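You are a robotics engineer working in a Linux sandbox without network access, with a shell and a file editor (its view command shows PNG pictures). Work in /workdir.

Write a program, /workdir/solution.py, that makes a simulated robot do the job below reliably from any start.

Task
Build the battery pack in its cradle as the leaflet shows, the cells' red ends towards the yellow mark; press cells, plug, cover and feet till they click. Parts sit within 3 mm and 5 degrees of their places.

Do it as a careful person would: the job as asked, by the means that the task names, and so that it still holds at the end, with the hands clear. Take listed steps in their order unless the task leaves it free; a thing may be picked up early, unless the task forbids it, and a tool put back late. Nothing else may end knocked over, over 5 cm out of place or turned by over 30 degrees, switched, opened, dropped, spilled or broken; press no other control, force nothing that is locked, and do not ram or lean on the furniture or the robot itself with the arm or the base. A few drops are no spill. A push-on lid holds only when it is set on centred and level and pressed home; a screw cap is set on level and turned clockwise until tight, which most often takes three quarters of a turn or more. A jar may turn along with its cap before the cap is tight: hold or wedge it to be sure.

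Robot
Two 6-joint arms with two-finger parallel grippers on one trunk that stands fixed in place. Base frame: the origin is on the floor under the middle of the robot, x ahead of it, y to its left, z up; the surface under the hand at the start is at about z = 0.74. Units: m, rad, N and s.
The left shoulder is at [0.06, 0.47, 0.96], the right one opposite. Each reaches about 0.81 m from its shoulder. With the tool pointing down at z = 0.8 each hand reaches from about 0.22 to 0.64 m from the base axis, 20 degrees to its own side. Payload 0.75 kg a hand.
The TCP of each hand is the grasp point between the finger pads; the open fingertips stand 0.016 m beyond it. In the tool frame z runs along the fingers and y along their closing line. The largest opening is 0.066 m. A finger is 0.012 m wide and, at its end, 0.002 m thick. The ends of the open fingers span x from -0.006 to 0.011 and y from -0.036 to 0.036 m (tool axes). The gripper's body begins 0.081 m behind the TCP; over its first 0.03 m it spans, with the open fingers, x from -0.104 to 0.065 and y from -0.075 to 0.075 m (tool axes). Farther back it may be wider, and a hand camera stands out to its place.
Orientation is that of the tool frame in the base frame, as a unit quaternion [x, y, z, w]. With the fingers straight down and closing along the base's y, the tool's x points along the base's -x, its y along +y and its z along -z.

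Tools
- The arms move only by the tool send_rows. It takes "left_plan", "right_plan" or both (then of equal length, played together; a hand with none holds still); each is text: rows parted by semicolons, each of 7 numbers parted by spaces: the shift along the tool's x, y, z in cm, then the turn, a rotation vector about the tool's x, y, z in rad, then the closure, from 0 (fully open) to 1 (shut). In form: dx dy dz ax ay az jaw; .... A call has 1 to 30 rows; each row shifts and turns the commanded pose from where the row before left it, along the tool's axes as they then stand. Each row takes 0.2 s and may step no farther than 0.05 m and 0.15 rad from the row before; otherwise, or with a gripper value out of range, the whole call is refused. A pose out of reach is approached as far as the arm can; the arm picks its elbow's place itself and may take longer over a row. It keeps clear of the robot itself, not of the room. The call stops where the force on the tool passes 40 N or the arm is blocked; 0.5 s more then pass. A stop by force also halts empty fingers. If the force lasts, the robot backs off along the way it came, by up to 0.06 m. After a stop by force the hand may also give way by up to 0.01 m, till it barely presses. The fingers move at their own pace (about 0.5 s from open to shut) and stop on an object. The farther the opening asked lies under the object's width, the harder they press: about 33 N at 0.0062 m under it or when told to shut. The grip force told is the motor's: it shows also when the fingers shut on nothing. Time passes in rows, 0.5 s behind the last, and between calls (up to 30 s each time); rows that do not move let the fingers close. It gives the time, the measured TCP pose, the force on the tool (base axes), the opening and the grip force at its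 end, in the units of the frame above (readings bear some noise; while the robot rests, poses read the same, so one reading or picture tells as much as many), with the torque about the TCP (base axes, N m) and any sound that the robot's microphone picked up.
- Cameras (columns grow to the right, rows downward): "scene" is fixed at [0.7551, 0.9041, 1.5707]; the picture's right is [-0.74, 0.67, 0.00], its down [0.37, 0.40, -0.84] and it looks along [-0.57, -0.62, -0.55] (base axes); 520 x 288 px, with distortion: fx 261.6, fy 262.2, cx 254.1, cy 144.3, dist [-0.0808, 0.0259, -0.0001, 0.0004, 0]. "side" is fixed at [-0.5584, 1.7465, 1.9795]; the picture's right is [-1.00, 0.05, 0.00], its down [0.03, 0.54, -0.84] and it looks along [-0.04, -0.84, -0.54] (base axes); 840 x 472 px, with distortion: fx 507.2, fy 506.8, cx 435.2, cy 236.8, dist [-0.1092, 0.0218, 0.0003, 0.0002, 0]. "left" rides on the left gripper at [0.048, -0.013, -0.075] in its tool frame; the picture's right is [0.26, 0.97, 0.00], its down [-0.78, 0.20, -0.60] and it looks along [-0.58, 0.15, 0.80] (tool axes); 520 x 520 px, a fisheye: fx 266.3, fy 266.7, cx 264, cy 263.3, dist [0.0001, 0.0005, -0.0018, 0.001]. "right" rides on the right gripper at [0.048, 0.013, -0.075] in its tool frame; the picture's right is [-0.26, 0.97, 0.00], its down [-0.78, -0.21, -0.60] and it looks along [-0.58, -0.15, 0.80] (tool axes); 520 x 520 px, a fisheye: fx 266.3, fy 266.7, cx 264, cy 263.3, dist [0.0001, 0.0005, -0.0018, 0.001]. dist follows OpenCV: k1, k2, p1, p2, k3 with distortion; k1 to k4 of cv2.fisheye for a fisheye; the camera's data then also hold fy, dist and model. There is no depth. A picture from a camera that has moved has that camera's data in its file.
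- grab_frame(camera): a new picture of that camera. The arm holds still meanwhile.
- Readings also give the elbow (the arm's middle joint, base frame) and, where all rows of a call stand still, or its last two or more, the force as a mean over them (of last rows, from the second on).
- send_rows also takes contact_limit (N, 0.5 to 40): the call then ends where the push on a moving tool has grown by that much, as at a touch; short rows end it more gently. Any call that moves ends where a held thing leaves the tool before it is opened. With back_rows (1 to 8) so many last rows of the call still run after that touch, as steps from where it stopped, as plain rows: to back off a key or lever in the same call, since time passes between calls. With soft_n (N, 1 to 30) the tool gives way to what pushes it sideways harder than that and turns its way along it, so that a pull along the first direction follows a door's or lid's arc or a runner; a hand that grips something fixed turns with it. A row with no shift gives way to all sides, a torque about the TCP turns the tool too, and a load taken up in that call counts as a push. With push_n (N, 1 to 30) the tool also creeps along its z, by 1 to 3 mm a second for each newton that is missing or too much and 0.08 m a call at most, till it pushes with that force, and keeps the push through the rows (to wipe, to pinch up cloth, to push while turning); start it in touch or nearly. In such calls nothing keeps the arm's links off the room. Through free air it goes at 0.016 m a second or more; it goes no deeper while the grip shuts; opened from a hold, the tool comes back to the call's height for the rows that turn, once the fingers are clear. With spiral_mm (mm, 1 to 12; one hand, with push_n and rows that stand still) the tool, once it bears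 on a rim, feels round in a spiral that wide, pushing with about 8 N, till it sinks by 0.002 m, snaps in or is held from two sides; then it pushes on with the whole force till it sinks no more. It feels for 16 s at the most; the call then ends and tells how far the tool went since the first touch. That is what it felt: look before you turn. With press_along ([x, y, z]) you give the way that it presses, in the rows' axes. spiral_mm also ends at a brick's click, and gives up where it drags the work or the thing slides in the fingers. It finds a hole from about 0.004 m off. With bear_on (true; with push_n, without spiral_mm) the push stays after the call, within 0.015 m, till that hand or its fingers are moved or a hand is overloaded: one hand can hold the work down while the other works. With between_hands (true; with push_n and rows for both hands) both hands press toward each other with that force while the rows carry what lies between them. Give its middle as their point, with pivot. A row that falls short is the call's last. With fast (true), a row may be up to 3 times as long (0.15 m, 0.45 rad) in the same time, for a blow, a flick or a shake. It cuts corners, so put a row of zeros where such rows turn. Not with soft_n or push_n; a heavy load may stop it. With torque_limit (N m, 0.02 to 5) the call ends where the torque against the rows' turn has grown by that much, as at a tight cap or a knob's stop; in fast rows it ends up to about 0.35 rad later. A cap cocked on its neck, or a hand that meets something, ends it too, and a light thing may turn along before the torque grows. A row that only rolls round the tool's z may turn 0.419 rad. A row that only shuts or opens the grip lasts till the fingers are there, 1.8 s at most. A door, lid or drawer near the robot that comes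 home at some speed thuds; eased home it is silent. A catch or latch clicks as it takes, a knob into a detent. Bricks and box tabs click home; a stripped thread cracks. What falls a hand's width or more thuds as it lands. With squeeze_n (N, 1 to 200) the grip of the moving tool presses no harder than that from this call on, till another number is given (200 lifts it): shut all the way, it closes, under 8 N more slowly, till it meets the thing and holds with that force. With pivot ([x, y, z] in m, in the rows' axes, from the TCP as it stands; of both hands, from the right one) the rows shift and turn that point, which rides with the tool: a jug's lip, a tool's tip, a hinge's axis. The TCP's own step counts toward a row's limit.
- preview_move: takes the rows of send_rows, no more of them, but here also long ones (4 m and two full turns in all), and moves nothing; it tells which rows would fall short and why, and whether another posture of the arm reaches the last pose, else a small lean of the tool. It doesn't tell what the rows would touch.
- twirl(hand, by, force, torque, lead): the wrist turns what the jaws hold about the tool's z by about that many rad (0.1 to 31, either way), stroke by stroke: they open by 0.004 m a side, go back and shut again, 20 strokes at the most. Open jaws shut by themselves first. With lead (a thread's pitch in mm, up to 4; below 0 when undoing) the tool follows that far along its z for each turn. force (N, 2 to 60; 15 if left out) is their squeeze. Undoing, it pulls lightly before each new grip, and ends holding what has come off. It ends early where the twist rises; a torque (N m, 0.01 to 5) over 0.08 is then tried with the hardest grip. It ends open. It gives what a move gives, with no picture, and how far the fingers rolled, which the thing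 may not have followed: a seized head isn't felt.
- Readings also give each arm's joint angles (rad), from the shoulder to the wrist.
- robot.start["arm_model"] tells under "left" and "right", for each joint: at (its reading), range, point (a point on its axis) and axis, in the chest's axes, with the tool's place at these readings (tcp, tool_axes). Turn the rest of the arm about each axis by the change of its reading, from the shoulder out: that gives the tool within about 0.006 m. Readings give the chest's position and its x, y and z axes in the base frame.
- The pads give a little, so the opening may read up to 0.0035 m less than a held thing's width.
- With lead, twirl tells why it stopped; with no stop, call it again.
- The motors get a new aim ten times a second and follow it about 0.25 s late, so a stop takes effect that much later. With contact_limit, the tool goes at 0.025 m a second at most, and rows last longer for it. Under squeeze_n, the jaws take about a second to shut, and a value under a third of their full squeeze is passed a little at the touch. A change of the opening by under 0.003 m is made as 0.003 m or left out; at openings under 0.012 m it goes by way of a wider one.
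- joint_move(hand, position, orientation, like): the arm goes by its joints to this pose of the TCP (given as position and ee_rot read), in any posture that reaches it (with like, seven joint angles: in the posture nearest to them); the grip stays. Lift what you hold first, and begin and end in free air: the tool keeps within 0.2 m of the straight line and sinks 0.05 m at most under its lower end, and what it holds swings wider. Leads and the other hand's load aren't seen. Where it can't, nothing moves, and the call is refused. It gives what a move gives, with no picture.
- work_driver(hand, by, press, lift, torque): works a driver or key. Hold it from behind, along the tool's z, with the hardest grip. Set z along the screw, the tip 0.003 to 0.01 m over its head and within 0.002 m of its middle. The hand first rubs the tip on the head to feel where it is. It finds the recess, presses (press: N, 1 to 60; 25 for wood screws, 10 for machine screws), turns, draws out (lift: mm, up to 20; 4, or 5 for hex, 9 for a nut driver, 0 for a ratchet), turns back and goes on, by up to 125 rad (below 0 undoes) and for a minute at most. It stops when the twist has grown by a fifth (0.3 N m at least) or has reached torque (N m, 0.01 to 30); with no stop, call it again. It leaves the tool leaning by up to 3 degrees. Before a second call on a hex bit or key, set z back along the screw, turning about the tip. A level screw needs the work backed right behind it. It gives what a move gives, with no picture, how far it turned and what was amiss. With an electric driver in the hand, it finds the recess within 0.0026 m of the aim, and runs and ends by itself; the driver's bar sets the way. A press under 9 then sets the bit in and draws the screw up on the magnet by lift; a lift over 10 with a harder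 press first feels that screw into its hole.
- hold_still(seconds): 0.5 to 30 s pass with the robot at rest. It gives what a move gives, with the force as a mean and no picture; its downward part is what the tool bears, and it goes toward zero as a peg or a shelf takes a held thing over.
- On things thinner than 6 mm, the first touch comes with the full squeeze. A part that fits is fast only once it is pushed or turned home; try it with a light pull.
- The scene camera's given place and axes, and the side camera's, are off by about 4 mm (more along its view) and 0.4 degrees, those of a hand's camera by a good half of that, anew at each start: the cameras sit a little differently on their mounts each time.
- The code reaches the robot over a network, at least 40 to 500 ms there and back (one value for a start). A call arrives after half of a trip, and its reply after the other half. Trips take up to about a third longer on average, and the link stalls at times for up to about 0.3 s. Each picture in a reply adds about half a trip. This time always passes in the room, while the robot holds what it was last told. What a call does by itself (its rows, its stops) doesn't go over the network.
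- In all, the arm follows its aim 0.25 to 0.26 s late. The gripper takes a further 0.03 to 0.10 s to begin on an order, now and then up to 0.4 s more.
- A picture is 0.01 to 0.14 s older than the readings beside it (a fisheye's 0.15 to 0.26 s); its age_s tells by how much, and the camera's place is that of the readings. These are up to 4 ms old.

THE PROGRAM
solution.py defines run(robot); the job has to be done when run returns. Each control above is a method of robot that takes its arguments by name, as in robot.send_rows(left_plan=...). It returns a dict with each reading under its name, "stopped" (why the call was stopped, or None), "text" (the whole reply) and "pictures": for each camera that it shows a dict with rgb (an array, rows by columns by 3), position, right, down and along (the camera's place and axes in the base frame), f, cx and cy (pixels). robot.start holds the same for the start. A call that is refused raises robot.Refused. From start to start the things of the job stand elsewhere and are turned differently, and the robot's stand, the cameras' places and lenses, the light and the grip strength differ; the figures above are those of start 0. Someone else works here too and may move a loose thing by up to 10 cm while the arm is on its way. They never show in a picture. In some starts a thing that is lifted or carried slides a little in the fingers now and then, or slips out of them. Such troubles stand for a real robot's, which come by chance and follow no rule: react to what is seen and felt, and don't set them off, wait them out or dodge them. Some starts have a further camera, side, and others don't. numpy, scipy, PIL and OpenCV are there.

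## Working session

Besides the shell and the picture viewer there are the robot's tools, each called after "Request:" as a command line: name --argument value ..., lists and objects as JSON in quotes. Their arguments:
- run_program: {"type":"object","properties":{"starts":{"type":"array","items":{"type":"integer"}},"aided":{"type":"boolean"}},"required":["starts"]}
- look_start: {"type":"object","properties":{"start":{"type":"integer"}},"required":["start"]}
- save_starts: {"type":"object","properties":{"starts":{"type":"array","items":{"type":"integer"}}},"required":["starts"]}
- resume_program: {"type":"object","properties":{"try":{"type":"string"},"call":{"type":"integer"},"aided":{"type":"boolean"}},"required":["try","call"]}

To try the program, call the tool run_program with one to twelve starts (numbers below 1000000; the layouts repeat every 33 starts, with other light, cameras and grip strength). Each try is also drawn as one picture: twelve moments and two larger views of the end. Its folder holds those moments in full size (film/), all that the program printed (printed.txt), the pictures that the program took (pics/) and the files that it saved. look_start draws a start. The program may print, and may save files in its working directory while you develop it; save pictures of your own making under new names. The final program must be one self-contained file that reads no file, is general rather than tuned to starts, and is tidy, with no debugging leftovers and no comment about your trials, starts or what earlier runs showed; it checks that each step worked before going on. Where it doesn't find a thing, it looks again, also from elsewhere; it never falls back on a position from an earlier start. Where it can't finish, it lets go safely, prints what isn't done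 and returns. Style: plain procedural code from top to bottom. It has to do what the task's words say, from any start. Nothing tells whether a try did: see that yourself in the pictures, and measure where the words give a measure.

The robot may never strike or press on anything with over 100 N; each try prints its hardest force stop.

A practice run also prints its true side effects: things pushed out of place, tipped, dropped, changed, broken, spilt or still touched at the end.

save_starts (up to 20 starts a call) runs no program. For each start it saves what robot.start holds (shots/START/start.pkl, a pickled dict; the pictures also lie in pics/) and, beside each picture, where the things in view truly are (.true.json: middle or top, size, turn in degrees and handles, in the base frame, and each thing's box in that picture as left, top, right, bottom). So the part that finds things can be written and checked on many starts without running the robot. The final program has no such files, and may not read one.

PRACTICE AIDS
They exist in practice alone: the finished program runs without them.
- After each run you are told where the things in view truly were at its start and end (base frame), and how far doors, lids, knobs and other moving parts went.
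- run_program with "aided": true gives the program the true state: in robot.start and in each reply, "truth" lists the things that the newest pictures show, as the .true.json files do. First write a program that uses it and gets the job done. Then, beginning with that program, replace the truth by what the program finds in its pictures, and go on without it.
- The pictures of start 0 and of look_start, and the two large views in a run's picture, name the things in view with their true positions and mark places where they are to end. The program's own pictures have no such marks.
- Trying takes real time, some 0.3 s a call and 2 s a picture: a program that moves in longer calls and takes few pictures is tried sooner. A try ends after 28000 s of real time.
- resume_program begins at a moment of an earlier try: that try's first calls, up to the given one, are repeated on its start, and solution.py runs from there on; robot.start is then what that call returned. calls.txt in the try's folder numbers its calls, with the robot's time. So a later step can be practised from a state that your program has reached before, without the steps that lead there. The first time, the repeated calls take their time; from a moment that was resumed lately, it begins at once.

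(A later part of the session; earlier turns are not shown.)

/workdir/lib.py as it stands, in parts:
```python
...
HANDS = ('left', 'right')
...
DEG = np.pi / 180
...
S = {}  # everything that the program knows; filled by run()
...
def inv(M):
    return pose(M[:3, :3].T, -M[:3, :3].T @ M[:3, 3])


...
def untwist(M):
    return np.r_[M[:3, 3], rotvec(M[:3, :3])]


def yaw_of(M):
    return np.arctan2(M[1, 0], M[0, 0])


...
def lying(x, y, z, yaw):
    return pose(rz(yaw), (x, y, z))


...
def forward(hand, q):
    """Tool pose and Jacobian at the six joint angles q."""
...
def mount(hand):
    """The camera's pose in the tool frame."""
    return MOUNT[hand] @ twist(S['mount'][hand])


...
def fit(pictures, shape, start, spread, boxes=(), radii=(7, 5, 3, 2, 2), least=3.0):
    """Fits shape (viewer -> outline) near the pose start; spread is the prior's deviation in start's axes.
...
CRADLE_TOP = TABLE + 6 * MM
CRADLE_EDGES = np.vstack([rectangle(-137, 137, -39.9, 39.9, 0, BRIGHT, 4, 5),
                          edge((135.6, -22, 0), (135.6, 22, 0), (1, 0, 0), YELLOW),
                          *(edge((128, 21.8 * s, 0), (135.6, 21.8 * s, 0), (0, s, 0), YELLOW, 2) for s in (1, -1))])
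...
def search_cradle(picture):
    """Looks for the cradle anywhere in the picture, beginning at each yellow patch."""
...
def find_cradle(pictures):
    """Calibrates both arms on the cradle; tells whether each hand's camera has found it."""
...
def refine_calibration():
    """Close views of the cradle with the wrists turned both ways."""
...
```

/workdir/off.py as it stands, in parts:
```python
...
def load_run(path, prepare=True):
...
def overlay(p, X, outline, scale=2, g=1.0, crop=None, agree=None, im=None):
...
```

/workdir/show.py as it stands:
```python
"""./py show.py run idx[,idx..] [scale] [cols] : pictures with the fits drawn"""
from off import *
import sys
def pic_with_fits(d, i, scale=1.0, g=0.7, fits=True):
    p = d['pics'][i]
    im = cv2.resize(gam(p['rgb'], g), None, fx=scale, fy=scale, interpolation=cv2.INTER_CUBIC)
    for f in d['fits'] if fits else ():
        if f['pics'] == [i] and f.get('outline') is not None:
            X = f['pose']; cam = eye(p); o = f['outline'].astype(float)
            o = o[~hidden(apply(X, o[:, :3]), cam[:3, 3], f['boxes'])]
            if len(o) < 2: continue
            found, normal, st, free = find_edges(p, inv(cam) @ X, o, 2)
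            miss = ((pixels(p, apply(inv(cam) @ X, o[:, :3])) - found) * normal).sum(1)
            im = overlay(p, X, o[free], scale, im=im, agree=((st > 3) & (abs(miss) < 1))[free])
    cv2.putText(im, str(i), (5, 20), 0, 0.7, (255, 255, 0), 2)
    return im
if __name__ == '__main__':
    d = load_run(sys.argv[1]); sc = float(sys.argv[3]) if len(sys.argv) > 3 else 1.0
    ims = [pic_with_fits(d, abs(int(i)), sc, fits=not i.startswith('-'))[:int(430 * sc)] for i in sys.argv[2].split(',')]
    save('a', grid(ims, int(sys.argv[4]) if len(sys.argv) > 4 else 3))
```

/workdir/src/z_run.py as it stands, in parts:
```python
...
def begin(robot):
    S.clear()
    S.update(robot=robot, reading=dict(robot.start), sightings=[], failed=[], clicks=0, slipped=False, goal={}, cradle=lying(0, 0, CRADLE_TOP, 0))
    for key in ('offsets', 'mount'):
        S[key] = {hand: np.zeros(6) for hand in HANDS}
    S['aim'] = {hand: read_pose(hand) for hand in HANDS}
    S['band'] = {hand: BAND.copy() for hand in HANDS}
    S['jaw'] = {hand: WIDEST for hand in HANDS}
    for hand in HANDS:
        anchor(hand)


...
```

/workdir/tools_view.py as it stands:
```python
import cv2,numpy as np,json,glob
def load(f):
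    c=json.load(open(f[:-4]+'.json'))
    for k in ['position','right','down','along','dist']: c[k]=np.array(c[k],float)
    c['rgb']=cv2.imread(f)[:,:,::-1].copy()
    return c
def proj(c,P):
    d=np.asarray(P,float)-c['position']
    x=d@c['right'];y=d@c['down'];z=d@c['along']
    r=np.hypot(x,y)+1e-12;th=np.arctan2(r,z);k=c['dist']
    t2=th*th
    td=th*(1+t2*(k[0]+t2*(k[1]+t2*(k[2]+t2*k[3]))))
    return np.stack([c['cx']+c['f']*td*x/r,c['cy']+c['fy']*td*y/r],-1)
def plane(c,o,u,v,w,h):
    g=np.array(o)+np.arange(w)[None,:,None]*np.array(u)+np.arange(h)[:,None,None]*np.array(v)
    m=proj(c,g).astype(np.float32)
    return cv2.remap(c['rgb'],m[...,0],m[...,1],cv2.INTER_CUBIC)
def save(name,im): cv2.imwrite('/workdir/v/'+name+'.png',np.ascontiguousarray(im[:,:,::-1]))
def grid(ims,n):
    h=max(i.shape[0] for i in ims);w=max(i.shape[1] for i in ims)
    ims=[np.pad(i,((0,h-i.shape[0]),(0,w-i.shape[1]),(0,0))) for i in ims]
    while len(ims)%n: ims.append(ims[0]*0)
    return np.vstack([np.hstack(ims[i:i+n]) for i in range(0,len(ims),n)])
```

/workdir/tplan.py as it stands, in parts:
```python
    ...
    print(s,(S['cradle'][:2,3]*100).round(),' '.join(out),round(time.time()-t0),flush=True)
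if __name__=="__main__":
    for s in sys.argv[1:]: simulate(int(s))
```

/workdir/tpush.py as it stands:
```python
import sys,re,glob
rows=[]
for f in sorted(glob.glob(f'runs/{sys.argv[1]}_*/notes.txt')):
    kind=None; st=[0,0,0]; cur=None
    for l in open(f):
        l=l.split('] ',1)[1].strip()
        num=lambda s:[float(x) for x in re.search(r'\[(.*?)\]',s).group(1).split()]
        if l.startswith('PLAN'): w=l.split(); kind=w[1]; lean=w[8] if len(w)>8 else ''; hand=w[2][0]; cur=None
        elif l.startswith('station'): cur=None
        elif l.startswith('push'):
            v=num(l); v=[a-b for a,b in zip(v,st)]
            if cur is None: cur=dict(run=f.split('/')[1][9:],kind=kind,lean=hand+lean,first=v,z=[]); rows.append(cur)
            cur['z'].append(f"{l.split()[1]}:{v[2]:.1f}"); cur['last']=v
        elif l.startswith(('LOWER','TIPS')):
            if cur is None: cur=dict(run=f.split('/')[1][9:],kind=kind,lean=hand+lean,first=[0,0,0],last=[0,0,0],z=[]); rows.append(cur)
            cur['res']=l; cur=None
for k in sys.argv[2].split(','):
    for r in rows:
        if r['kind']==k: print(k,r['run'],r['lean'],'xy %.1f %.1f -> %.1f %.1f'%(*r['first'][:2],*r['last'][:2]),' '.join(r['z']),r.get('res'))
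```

View /workdir/v/a.png

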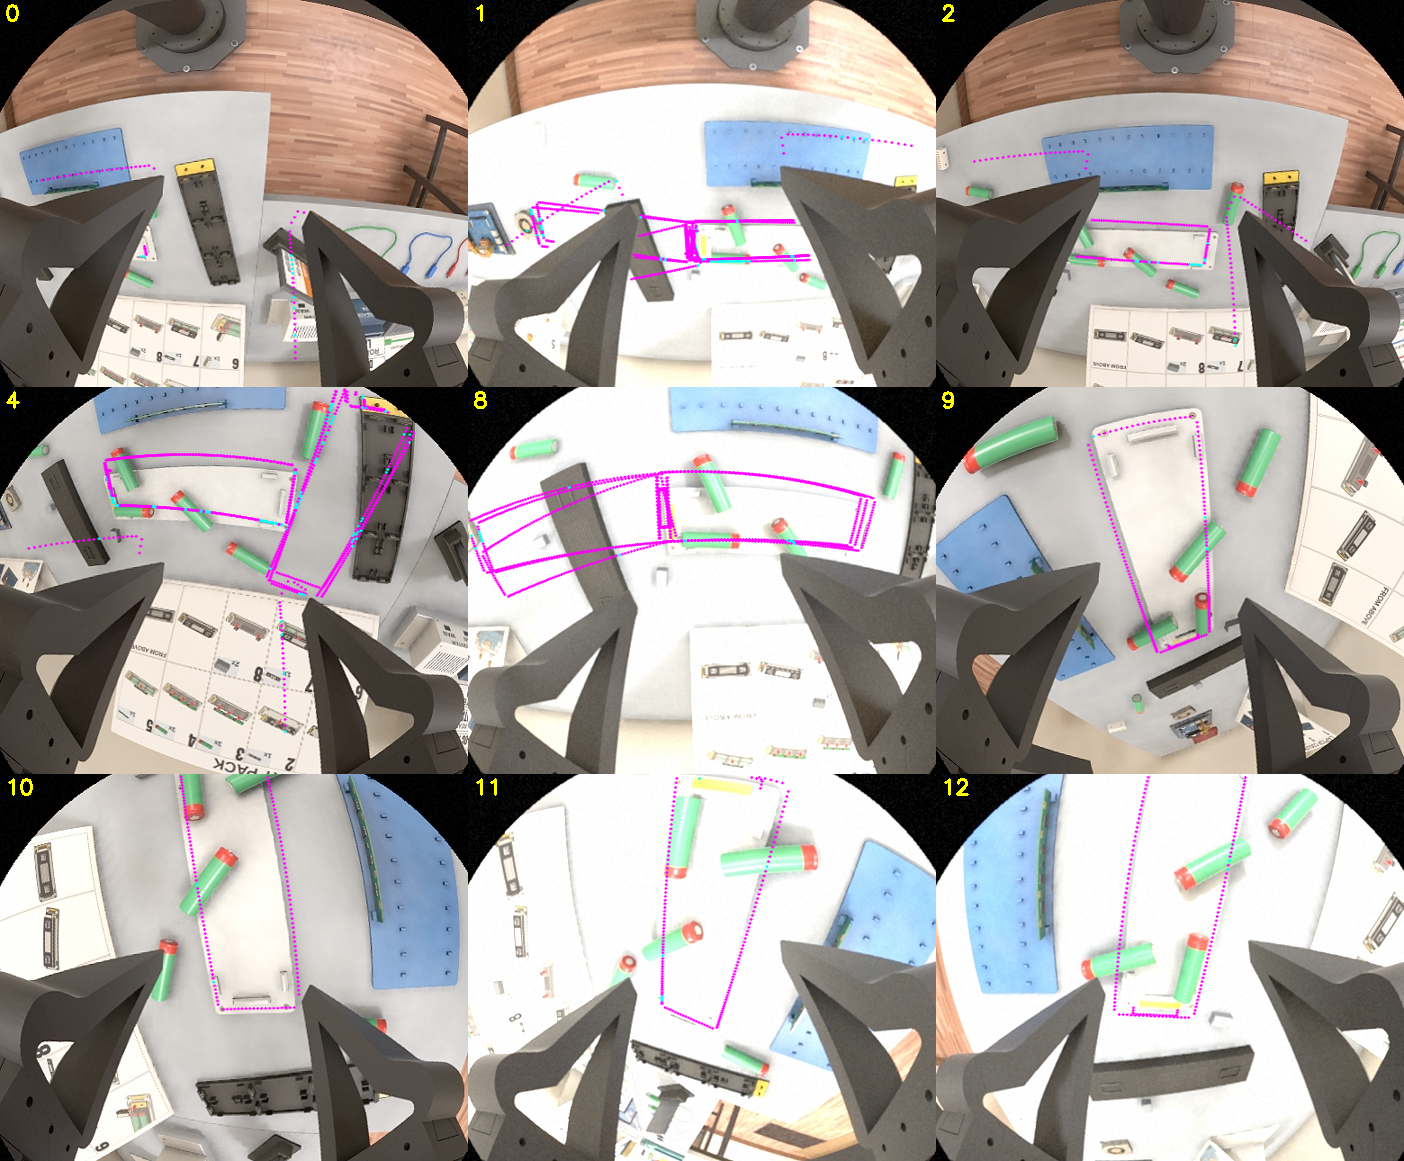

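Request:
save_starts --starts '[900,901,902,903,904,905,906,907,908,909,910,911,912,913,914,915,916,917,918,919]'

```text
shots/900: start.pkl, pics/000_scene.true.json, pics/000_right.true.json, pics/000_left.true.json, pics/000_side.true.json
shots/901: start.pkl, pics/000_scene.true.json, pics/000_right.true.json, pics/000_left.true.json, pics/000_side.true.json
shots/902: start.pkl, pics/000_scene.true.json, pics/000_right.true.json, pics/000_left.true.json, pics/000_side.true.json
shots/903: start.pkl, pics/000_scene.true.json, pics/000_right.true.json, pics/000_left.true.json, pics/000_side.true.json
shots/904: start.pkl, pics/000_scene.true.json, pics/000_right.true.json, pics/000_left.true.json, pics/000_side.true.json
shots/905: start.pkl, pics/000_scene.true.json, pics/000_right.true.json, pics/000_left.true.json, pics/000_side.true.json
shots/906: start.pkl, pics/000_scene.true.json, pics/000_right.true.json, pics/000_left.true.json, pics/000_side.true.json
shots/907: start.pkl, pics/000_scene.true.json, pics/000_right.true.json, pics/000_left.true.json, pics/000_side.true.json
shots/908: start.pkl, pics/000_scene.true.json, pics/000_right.true.json, pics/000_left.true.json, pics/000_side.true.json
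shots/909: start.pkl, pics/000_scene.true.json, pics/000_right.true.json, pics/000_left.true.json, pics/000_side.true.json
shots/910: start.pkl, pics/000_scene.true.json, pics/000_right.true.json, pics/000_left.true.json, pics/000_side.true.json
shots/911: start.pkl, pics/000_scene.true.json, pics/000_right.true.json, pics/000_left.true.json, pics/000_side.true.json
shots/912: start.pkl, pics/000_scene.true.json, pics/000_right.true.json, pics/000_left.true.json, pics/000_side.true.json
shots/913: start.pkl, pics/000_scene.true.json, pics/000_right.true.json, pics/000_left.true.json, pics/000_side.true.json
shots/914: start.pkl, pics/000_scene.true.json, pics/000_right.true.json, pics/000_left.true.json, pics/000_side.true.json
shots/915: start.pkl, pics/000_scene.true.json, pics/000_right.true.json, pics/000_left.true.json, pics/000_side.true.json
shots/916: start.pkl, pics/000_scene.true.json, pics/000_right.true.json, pics/000_left.true.json, pics/000_side.true.json
shots/917: start.pkl, pics/000_scene.true.json, pics/000_right.true.json, pics/000_left.true.json, pics/000_side.true.json
shots/918: start.pkl, pics/000_scene.true.json, pics/000_right.true.json, pics/000_left.true.json, pics/000_side.true.json
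shots/919: start.pkl, pics/000_scene.true.json, pics/000_right.true.json, pics/000_left.true.json, pics/000_side.true.json
```

```bash
cd /workdir; cat > tcal.py <<'E'
"""./py tcal.py run : replays the calibration"""
from off import *
import sys
def replay_cal(run, verbose=True):
    d=load_run(run); P=d['pics']
    n=next(i for i,p in enumerate(P+[dict(things=1)]) if p.get('things'))
    P=P[:n]
    for i,p in enumerate(P): p['index']=i
    S.clear(); S.update(sightings=[],failed=[],cradle=lying(0,0,CRADLE_TOP,0))
    for key in ('offsets','mount'): S[key]={h:np.zeros(6) for h in HANDS}
    rest=P[8:]
    lib.swoop=lambda *a:None
    def look(hand):
        i=next((i for i,p in enumerate(rest) if p['hand']==hand),None)
        return rest.pop(i) if i is not None else [p for p in P if p['hand']==hand][-1]
    lib.look=look
    if not hasattr(lib,'_nc'): lib._nc=lib.note_cradle
    def nc(picture,result):
        ok=lib._nc(picture,result)
        if verbose: print(' pic',picture['index'],picture['hand'],ok,result['count'],round(result['share'],2),(result['pose'][:3,3]*1000).round(1) if 'pose' in result else '', (S['cradle'][:3,3]*1000).round(1))
        return ok
    lib.note_cradle=nc
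    ok=lib.find_cradle(P[:8]); lib.refine_calibration()
    res=[]
    for hand,q,seen,info in S['sightings']:
        if q is not None:
            m=untwist(inv(forward(hand,q+S['offsets'][hand])[0]@mount(hand)@seen)@S['cradle']); res.append(f"{hand[0]}{m@info@m:.0f}")
    print(run,ok,(S['cradle'][:3,3]*1000).round(1),round(yaw_of(S['cradle'])/DEG,2),' '.join(res))
    if verbose:
        for h in HANDS: print(h,S['offsets'][h]/DEG,S['mount'][h]*[1000,1000,1000,57,57,57])
    return d,P
if __name__=='__main__':
    for r in sys.argv[1:]: replay_cal(r,len(sys.argv)<3)
E
./py tcal.py runs/021_start46
```

```text
 pic 4 left True 179 0.92 [543.7 -42.9 737.9] [543.7 -42.9 746. ]
 pic 0 left False 26 1.0 [544.7 -56.2 744.5] [541.2 -55.3 746. ]
 pic 2 left True 112 0.81 [541.5 -55.  746.5] [541.2 -55.3 746. ]
 pic 6 left True 159 0.82 [540.  -56.5 744.1] [540.9 -56.2 746. ]
 pic 8 right True 131 0.82 [543.5 -44.9 738.3] [540.3 -56.2 745.7]
 pic 1 right False 57 0.44 [545.8 -35.2 748.2] [550.6 -45.9 745.8]
 pic 3 right False 0 0.0 [544.5 -39.6 745.8] [550.6 -45.9 745.8]
 pic 5 right False 47 0.31 [550.6 -35.1 748.8] [550.6 -45.9 745.8]
 pic 7 right True 134 0.69 [549.2 -46.4 750.8] [550.6 -45.9 745.8]
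 pic 9 left True 168 0.87 [552.  -45.3 745.9] [552.6 -44.  745.9]
 pic 10 left True 131 0.95 [552.4 -43.8 746.1] [552.3 -43.9 745.7]
 pic 11 right False 61 0.33 [557.9 -55.6 743.2] [552.3 -43.9 745.7]
 pic 12 right True 87 0.58 [554.6 -46.4 748.7] [552.3 -43.9 745.7]
runs/021_start46 True [557.9 -38.4 745.8] -88.49 l1 l1 l4 r49 r8 l2 l1 r8
left [ 2.08 -0.49  0.49 -1.8  -1.02 -0.58] [ 1.22 -2.24 -2.23  0.1   0.    0.06]
right [-2.81  0.31  0.37  3.67 -3.16 -4.57] [ 0.04  0.85  1.49  0.08 -0.09 -0.13]
```

```bash
cd /workdir; cat > t2.py <<'E'
import glob,numpy as np,cv2,re
from lib import *
import pickle
vals=[]
for r in sorted(glob.glob('shots/*'))+sorted(glob.glob('runs/021*')):
    out=[]
    for h in ('left','right'):
        f=glob.glob(r+'/pics/000_%s.png'%h)
        if f:
            im=cv2.imread(f[0])[60:300,140:380].astype(float).reshape(-1,3); t=np.log(im+4); grey=(np.abs(t-t.mean(1,keepdims=True)).max(1)<0.1)&(im.mean(1)>80)
            out.append(int(np.median(im[grey].mean(1))))
    vals+=out
    if max(out)>205 or min(out)<110: print(r,out)
print(len(vals),np.percentile(vals,[0,2,10,25,50,75,90,95,98,100]))
E
./py t2.py; cat > t1.py <<'E'
from tcal import *
d,P=replay_cal('runs/021_start46',False)
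p=P[8]; r=search_cradle(p)
im=overlay(p,r['pose'],CRADLE_EDGES,3,4.0)[250:750,500:1500]
p=P[12]; r=fit([p],cradle_shape,S['cradle'],[0.005]*3+[0.02]*3)
im2=overlay(p,r['pose'],CRADLE_EDGES,3,4.0)[400:900,300:1300]
save('a',np.vstack([im,im2]))
E
./py t1.py
```

```text
shots/27 [224, 172]
shots/913 [213, 179]
shots/916 [211, 157]
runs/021_start46 [181, 253]
runs/021_start63 [207, 148]
130 [124.   132.   137.9  148.   160.   171.75 186.2  202.   211.84 253.  ]
runs/021_start46 True [557.9 -38.4 745.8] -88.49 l1 l1 l4 r49 r8 l2 l1 r8
```

View /workdir/v/a.png

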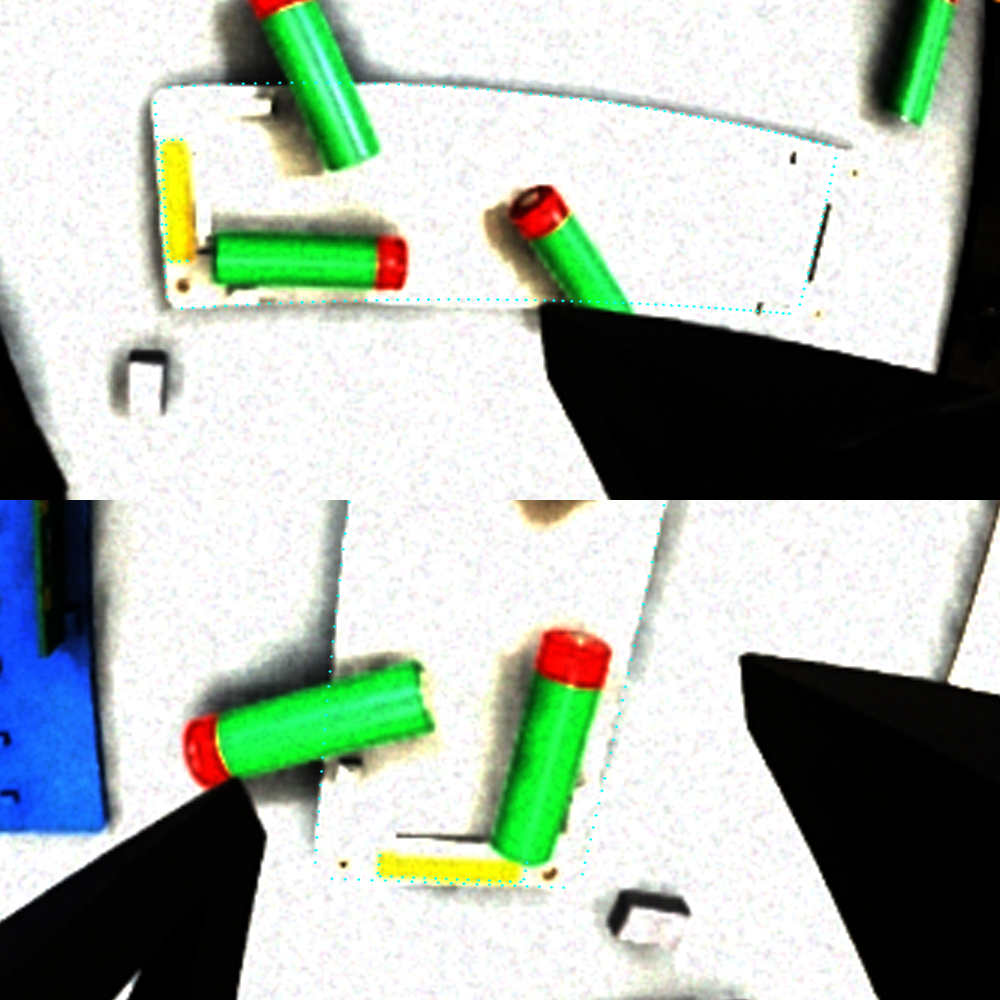

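```bash
cd /workdir; python3 tpush.py 021 shell,board,plug,cover,foot | cut -c1-180; sed -n '/PUT cover/,$p' runs/021_start49/notes.txt | grep -v "settle\|SAID stopp\|  push" | cut -c1-190
```

```text
shell 35 l11 xy 0.4 -0.3 -> 0.4 -0.0 3:0.1 8:-0.0 LOWER True clicks 0
shell 40 l36 xy 0.8 0.5 -> 0.7 0.4 3:0.4 8:0.5 LOWER True clicks 0
shell 43 l0 xy 0.4 0.3 -> -0.1 0.6 3:1.7 8:-0.9 LOWER True clicks 0
shell 46 r18 xy -1.4 -1.0 -> -1.4 -0.6 3:-1.3 8:-1.6 LOWER True clicks 0
shell 49 l11 xy 1.7 0.7 -> 2.3 1.3 3:1.6 8:1.5 spiral:0.7 3:0.5 8:0.3 LOWER True clicks 0
shell 50 l6 xy -1.2 -0.7 -> -1.2 -0.6 3:0.5 8:0.4 LOWER True clicks 0
shell 53 l36 xy 0.7 0.3 -> 0.8 0.5 3:0.8 8:0.6 LOWER True clicks 0
shell 54 l29 xy 0.1 1.1 -> 0.1 1.2 3:-0.1 8:-0.1 LOWER True clicks 0
shell 60 l6 xy -0.0 0.8 -> -0.0 0.9 3:-0.2 8:-0.4 LOWER True clicks 0
shell 63 l29 xy 2.3 0.1 -> 1.2 2.4 3:1.0 8:1.5 spiral:1.7 3:1.8 8:2.1 LOWER True clicks 0
shell 63 r24 xy 0.1 0.3 -> 0.4 0.5 3:2.4 8:-0.0 LOWER True clicks 0
board 35 l6 xy -1.5 -1.2 -> -1.4 -1.4 3:2.5 8:0.2 LOWER True clicks 0
board 40 r11 xy -0.0 -1.5 -> -0.5 -0.8 3:-1.6 8:-1.9 LOWER True clicks 0
board 43 l0 xy 2.1 1.2 -> 2.3 1.3 3:5.3 8:5.2 LOWER True clicks 0
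board 43 l0 xy -0.2 0.1 -> -0.2 0.4 3:2.7 8:2.5 LOWER True clicks 0
board 49 l18 xy 1.1 2.0 -> -0.3 -0.6 3:8.4 8:8.3 spiral:4.2 3:4.4 8:3.7 LOWER True clicks 0
board 50 l6 xy -1.3 -0.8 -> -1.3 -0.7 3:0.2 8:0.1 LOWER True clicks 0
board 53 r0 xy 0.6 0.5 -> 0.6 0.9 3:3.4 8:3.2 LOWER True clicks 0
board 54 r11 xy 0.7 -0.1 -> 0.4 0.8 3:0.3 8:0.0 LOWER True clicks 0
board 54 r11 xy -0.6 0.9 -> -0.9 1.2 3:3.3 8:3.1 LOWER True clicks 0
board 60 l6 xy -0.9 0.5 -> -0.9 0.7 3:0.7 8:0.4 LOWER True clicks 0
board 63 r24 xy -1.1 1.4 -> -1.4 1.7 3:3.6 8:3.5 LOWER True clicks 0
plug 35 r6 xy -1.1 -0.1 -> -1.2 0.1 3:1.5 8:0.3 LOWER True clicks 1
plug 40 r0 xy 0.2 -0.7 -> -0.1 -0.2 3:1.6 8:1.2 14:0.1 LOWER True clicks 1
plug 43 r0 xy -1.4 0.6 -> -1.2 0.8 3:2.7 8:1.3 LOWER True clicks 1
plug 49 r0 xy -0.4 1.4 -> -1.6 0.4 3:6.3 8:6.2 spiral:1.0 LOWER True clicks 1
plug 53 r0 xy -1.4 1.2 -> -1.1 1.2 3:1.6 8:1.3 14:0.6 LOWER True clicks 1
plug 54 r0 xy 0.2 0.5 -> 0.2 1.2 3:1.2 8:0.5 14:-0.3 LOWER True clicks 1
plug 63 r0 xy -0.6 1.0 -> -0.7 1.3 3:2.0 8:2.0 14:0.8 LOWER True clicks 1
cover 35 r24 xy -1.9 -0.5 -> -2.6 -0.4 3:1.3 8:1.3 14:0.5 LOWER True clicks 1
cover 40 r6 xy -0.3 -0.1 -> 0.2 -0.7 3:1.3 8:0.5 LOWER True clicks 1
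cover 43 r24 xy -2.0 -0.2 -> -1.6 0.1 3:2.6 8:1.0 LOWER True clicks 1
cover 49 r18 xy -1.5 1.4 -> -1.1 -0.3 3:6.6 8:6.6 spiral:4.0 3:4.1 8:2.9 14:-0.1 LOWER True clicks 1
cover 53 r0 xy -0.0 -1.2 -> 0.2 -0.9 3:1.4 8:0.3 14:-1.0 LOWER True clicks 1
cover 54 r6 xy 1.4 -0.1 -> 1.2 0.2 3:1.8 8:0.5 LOWER True clicks 1
cover 63 r11 xy -1.4 0.5 -> -1.3 0.7 3:1.6 8:1.4 14:1.1 LOWER True clicks 1
foot 35 r18 xy -1.0 -0.7 -> -1.5 -0.8 3:2.1 8:1.7 14:0.3 LOWER True clicks 1
foot 35 l6 xy 0.2 0.9 -> -0.0 0.3 3:1.5 8:0.4 LOWER True clicks 1
foot 40 r0 xy -0.5 0.0 -> -0.7 -0.0 3:1.8 8:0.6 14:-0.3 LOWER True clicks 1
foot 40 r29 xy -1.2 -0.4 -> -1.4 -0.2 3:2.6 8:2.1 14:1.2 LOWER True clicks 1
foot 43 r6 xy 0.6 -1.4 -> 0.2 -0.5 3:0.9 8:-2.2 LOWER True clicks 1
foot 43 l24 xy -2.1 1.4 -> -2.4 1.2 3:1.6 8:1.2 14:0.0 LOWER True clicks 1
foot 49 r6 xy 1.2 2.7 -> 1.0 2.4 3:3.0 8:2.9 14:2.6 20:2.3 LOWER True clicks 0
foot 49 r6 xy -2.7 2.5 -> 1.0 -5.3 3:16.1 8:15.7 spiral:16.2 3:10.6 8:8.8 LOWER False clicks 0
foot 49 r6 xy -4.4 9.2 -> -10.6 12.9 3:17.8 8:13.3 spiral:7.2 3:7.5 8:7.4 LOWER False clicks 0
foot 49 r6 xy -0.5 2.4 -> -0.9 3.2 3:7.3 8:7.3 spiral:7.3 3:7.1 8:6.9 LOWER False clicks 0
foot 49 r6 xy 0.2 0.3 -> -2.0 1.7 3:6.8 8:6.7 spiral:7.0 3:7.1 LOWER False clicks 0
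foot 49 r6 xy 65.9 69.7 -> 65.9 69.7 2.0:-24.9 None
foot 49 r11 xy -1.1 -0.2 -> -0.6 -0.2 3:2.3 8:1.8 14:0.9 LOWER True clicks 1
foot 53 r0 xy 1.5 0.2 -> 1.2 1.3 3:1.4 8:1.2 14:-0.0 20:-0.4 LOWER True clicks 0
foot 53 r0 xy 2.1 2.3 -> 2.0 2.8 4:14.8 10:13.0 16:11.7 TIPS True
foot 53 r18 xy -0.1 -0.6 -> -0.7 0.1 3:-2.0 8:-3.2 LOWER True clicks 1
foot 54 r0 xy 0.9 -0.0 -> 0.6 0.3 3:2.0 8:1.1 14:0.3 LOWER True clicks 1
foot 54 r29 xy -0.3 0.5 -> -0.2 0.9 3:2.9 8:1.6 LOWER True clicks 1
foot 63 r6 xy -0.1 0.2 -> 0.0 0.1 3:1.3 8:-0.2 LOWER True clicks 1
foot 63 l24 xy -0.8 1.1 -> 0.2 -1.3 3:4.3 8:4.1 spiral:4.7 3:5.2 8:4.9 LOWER False clicks 0
foot 63 l24 xy 0.4 0.1 -> 0.0 0.9 3:4.8 8:4.5 spiral:4.1 3:4.0 8:4.1 LOWER False clicks 0
foot 63 l24 xy 1.0 -0.8 -> 1.8 -1.9 3:5.5 8:5.5 spiral:5.6 3:5.7 8:5.5 LOWER False clicks 0
foot 63 l24 xy 1.4 0.3 -> 1.1 -2.1 3:6.1 8:5.8 spiral:5.8 3:5.9 8:5.9 LOWER False clicks 0
foot 63 l24 xy -97.9 -188.3 -> -97.9 -188.3 2.0:-24.5 None
foot 63 l24 xy 0.8 1.2 -> 0.3 2.2 3:6.0 8:5.4 spiral:5.7 3:5.5 8:5.4 LOWER False clicks 0
foot 63 l24 xy 0.4 0.3 -> -1.0 0.2 3:5.7 8:5.7 spiral:5.9 3:5.8 8:5.8 LOWER False clicks 0
foot 63 l24 xy 0.6 -0.1 -> -0.5 -1.9 3:6.1 8:6.3 spiral:6.7 3:6.5 8:6.5 LOWER False clicks 0
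foot 63 l24 xy 0.1 0.3 -> -0.4 0.7 3:5.9 8:5.9 spiral:6.0 3:6.2 8:6.1 LOWER False clicks 0
foot 63 l24 xy -95.9 -189.2 -> -95.9 -189.2 2.0:-32.1 None
foot 63 l24 xy -0.0 0.0 -> 0.3 0.4 3:0.7 8:0.4 14:0.4 20:0.3 LOWER True clicks 0
foot 63 l24 xy -0.3 2.7 -> -0.7 1.8 4:17.5 10:16.4 TIPS True
[674|106] PUT cover True
[674|106] PLAN foot right seat1 cost 0.1 lean 5 6 from [ 426.5 -305.1  739.8] to [494.6 -68.5 769.9]
[682|107]  track True [-0.7  0.3  0.2  0.  -0.  -0.4] 40 0.67
[684|108]  track True [-0.1  0.2 -0.1 -0.1  0.  -0.2] 42 0.70
[693|109]  grip True [ 0.4  1.3  0.1  0.3  0.1 -0. ] [(39, 1.0), (0, 0.0), (43, 1.0), (7, 0.22)] w 21.8
[693|109] TAKE True [-0.4 -5.8  7.  -0.4  3.   7.4]
[698|110]  grip True [ 0.  -0.1  0.4 -0.3  0.   0. ] [(3, 0.07), (38, 0.9), (4, 0.09), (38, 0.9)] w 21.8
[698|110]  station [-1.4 -1.   0.3  0.   0.  -0.4] play [-1.4 -1.  -0.4] [(100, 0.99), (164, 0.77)]
[699|111]  grip True [-0.  -0.1  0.3 -0.1 -0.1  0. ] [(3, 0.07), (42, 1.0), (16, 0.3), (41, 0.95)] w 21.8
[699|111]  station [ 0.7 -0.1  0.3 -0.  -0.  -0.1] play [ 0.1  0.1 -0.1] [(100, 0.99), (157, 0.75)]
[711|111] LOWER True clicks 0
[716|112]  station [ 0.9 -0.1  0.6 -0.  -0.  -0.1] play [ 0.4 -0.  -0. ] [(100, 0.96), (163, 0.68)]
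[716|112]  offset [-2.3 -6.   7.2  2.2 -0.8 -0.4] 60 1.00
[716|112] PUT foot False
[716|112] PLAN foot right seat1 cost 17.4 lean 5 6 from [487.  -65.4 777.2] to [493.  -67.7 769.9]
[720|113]  track True [ 5.5 10.1  0.1 -0.  -0.   9.7] 26 0.43
[720|113] TAKE False 
[720|113] PLAN foot right seat1 cost 18.0 lean 8 6 from [497.  -71.  777.7] to [493.  -67.7 769.9]
[724|114]  track True [ -0.5   0.6   1.    0.2  -0.  -10. ] 60 1.00
[726|115]  track True [-0.5 -0.4  0.6  0.2 -0.  -0. ] 60 1.00
[751|123] SURVEY 1116111
[761|123] TAKE False 
[761|123] PLAN foot right seat1 cost 0.1 lean 6 6 from [ 559.1 -141.   739.5] to [493.  -67.7 769.9]
[766|124]  track True [-0.5  0.3  0.5  0.1 -0.   0.2] 50 0.83
[768|125]  track True [0.7 0.1 0.  0.1 0.  0.8] 52 0.87
[778|126]  grip True [ 0.2  0.3  0.2 -0.1 -0.   0.3] [(31, 0.6), (13, 0.24), (34, 0.63), (13, 0.24)] w 21.8
[778|126] TAKE True [-0.2 -4.2  6.3 -0.1  4.6  6.8]
[788|127]  grip True [-0.4 -0.7  2.5  2.2 -0.2 -0. ] [(8, 0.15), (29, 0.56), (30, 0.97), (37, 0.7)] w 21.8
[788|127]  station [ 0.7  0.2  0.4  0.  -0.   0.2] play [0.2 0.4 0.1] [(107, 1.0), (158, 0.72)]
[793|128]  grip True [ 0.2 -0.   0.2  0.6 -0.1 -0. ] [(22, 0.39), (42, 0.78), (21, 0.38), (43, 0.77)] w 22.7
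[793|128]  station [-0.2  0.5  0.4  0.   0.   0.1] play [-0.5  0.5  0.1] [(100, 0.98), (141, 0.74)]
[820|128]   SAID the right tool went since the first touch: [0.001, -0.0007, 0.0006]
[824|128] LOWER False clicks 0
[824|129]  grip True [-0.2 -0.8  4.9 -2.5  0.1 -0.2] [(8, 0.15), (26, 0.49), (34, 0.58), (41, 0.8)] w 22.7
[824|129]  station [ 3.6 -1.   0.5 -0.  -0.2 -0.2] play [ 1.7  0.1 -0.1] [(105, 1.0), (179, 0.87)]
[830|130]  grip True [ 0.1 -0.2  0.  -0.1  0.1  0.1] [(8, 0.15), (39, 0.76), (8, 0.16), (42, 0.79)] w 22.7
[830|130]  station [ 0.2  0.4  0.6  0.  -0.   0.1] play [-0.1  0.   0.1] [(102, 0.97), (158, 0.81)]
[832|130]   STOP stopped in row 2 (right hand): the force on the tool passed its limit at 40 N (the readings are from after the stop); the commanded pose is now the measured one
[833|130]   STOP stopped in row 5 (right hand): the force on the tool passed its limit at 40 N (the readings are from after the stop); the commanded pose is now the measured one
[846|130]   FELT stopped in row 2 (right hand): it sank and bears again, or is held from two sides; the commanded pose is now the measured one
[846|130]   SAID the right tool went since the first touch: [-0.0021, 0.0013, -0.0061]
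[850|130] LOWER False clicks 0
[850|131]  grip True [ 0.   0.3  0.4 -0.1  0.3 -1.3] [(4, 0.08), (42, 0.88), (4, 0.08), (45, 0.92)] w 23.0
[850|131]  station [-0.8 -0.6  0.6  0.  -0.  -0.1] play [-0.9 -0.5  0. ] [(86, 0.98), (110, 0.72)]
[855|132]  grip True [ 0.  -0.1  0.1 -0.2  0.  -0.4] [(0, 0.0), (45, 0.92), (9, 0.17), (46, 0.94)] w 23.0
[855|132]  station [ 1.9 -1.8  0.2 -0.  -0.   0.2] play [ 0.9 -0.3  0.2] [(98, 1.0), (127, 0.6)]
[878|132]   SAID the right tool went since the first touch: [0.0008, 0.0011, 0.0]
[883|132] LOWER False clicks 0
[883|133]  grip True [-0. -0.  0. -0. -0.  0.] [(0, 0.0), (45, 0.92), (11, 0.2), (45, 0.92)] w 22.7
[883|133]  station [-0.4 -0.3  0.5  0.  -0.  -0.3] play [-0.9 -0.3 -0.3] [(97, 1.0), (174, 0.81)]
[888|134]  grip True [ 0.  -0.1  0.1 -0.  -0.1  0. ] [(0, 0.0), (44, 0.9), (31, 0.52), (44, 0.9)] w 22.7
[888|134]  station [-0.2  0.   0.4  0.  -0.   0. ] play [-0.6  0.3  0. ] [(98, 0.99), (156, 0.74)]
[914|134]   SAID the right tool went since the first touch: [0.0008, 0.001, 0.0006]
[916|134]   STOP stopped in row 4 (right hand): the force on the tool passed its limit at 40 N (the readings are from after the stop); the commanded pose is now the measured one
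[918|134] LOWER False clicks 0
[929|135]  grip True [ 0.1  0.1  0.  -0.1 -0.   0.1] [(14, 0.29), (31, 0.63), (16, 0.31), (30, 0.67)] w 22.7
[938|136]  track False [  9.3   0.9  -0.1   0.    0.  -10.6] 14 0.23
[954|144] SURVEY 1116112
[964|144] PUT foot False
[964|144] PLAN foot right seat1 cost 0.2 lean 11 11 from [ 565.9 -127.6  739.1] to [493.5 -67.5 769.9]
[969|145]  track True [-0.2  0.4  0.9  0.  -0.   0.6] 59 0.98
[971|146]  track True [ 0.1 -0.1  0.1  0.1 -0.   0.5] 56 0.93
[977|147]  grip True [ 0.2 -0.7  0.1 -0.2 -0.   0.5] [(39, 0.74), (19, 0.47), (41, 0.75), (14, 0.25)] w 21.8
[977|147] TAKE True [-0.2 -4.2  6.1 -0.1  4.6  5.6]
[987|148]  grip True [ 0.2 -0.1  0.  -0.2 -0.1  0.2] [(1, 0.02), (41, 0.91), (15, 0.5), (40, 0.89)] w 21.8
[987|148]  station [ 0.2 -0.   0.7 -0.  -0.   0.1] play [-0.   0.6  0.1] [(106, 0.96), (153, 0.82)]
[989|149]  grip True [-0.2 -0.1  0.4  0.1 -0.  -0.2] [(1, 0.02), (50, 0.91), (17, 0.53), (51, 0.91)] w 22.7
[989|149]  station [ 0.2 -0.2  0.3  0.  -0.  -0. ] play [-0.2  0.  -0. ] [(98, 1.0), (159, 0.87)]
[995|149]   SAID heard: snap
[995|149] LOWER True clicks 1
[1001|150]  station [ 1.   0.1  1.4 -0.  -0.1 -0.1] play [ 0.7  0.1 -0. ] [(121, 0.97), (182, 0.86)]
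[1001|150]  offset [ 0.3  0.3  2.2  0.7 -0.2  0.3] 36 0.60
[1001|150] PUT foot True
[1001|150] PLAN foot right spot cost 2.5 lean 23 24 from [560.2 -68.3 740.8] to [405.  45. 740.]
[1004|151]  track True [-0.5  0.4 -0.8 -0.  -0.  -0.1] 29 0.48
[1006|152]  track True [-0.4 -0.6  0.   0.   0.  -1.2] 29 0.48
[1014|153]  grip True [ 0.   0.5  0.  -0.2  0.  -0.1] [(13, 0.37), (15, 0.52), (15, 0.52), (15, 0.52)] w 21.8
[1014|153] TAKE True [ 0.  -5.7  8.2 -0.   2.8  5.9]
[1025|154]  grip True [-0.   0.1  0.  -0.   0.  -0.1] [(14, 0.48), (15, 0.52), (14, 0.48), (15, 0.52)] w 21.8
[1033|155]  track True [-1.6 -1.2  0.   0.  -0.  -9.3] 25 0.42
[1033|155] PLAN foot left seat0 cost 0.0 lean 0 0 from [406.9  45.8 740. ] to [494.4  88.  769.9]
[1047|156]  track True [-1.2 -0.5 -0.   0.   0.   8.8] 33 0.55
[1048|157]  track False [-4.3  6.9 -0.  -0.   0.  10.1] 8 0.13
[1069|165] SURVEY 1116111
[1076|165] TAKE False 
[1087|173] SURVEY 1116111
[1106|181] SURVEY 1116111
```

```bash
cd /workdir; ./py show.py runs/021_start60 91,92,101,102,135,142 0.9 3; cp v/a.png v/b.png;  ./py show.py runs/021_start50 79,82 1.5 2
```

```text
(no output)
```

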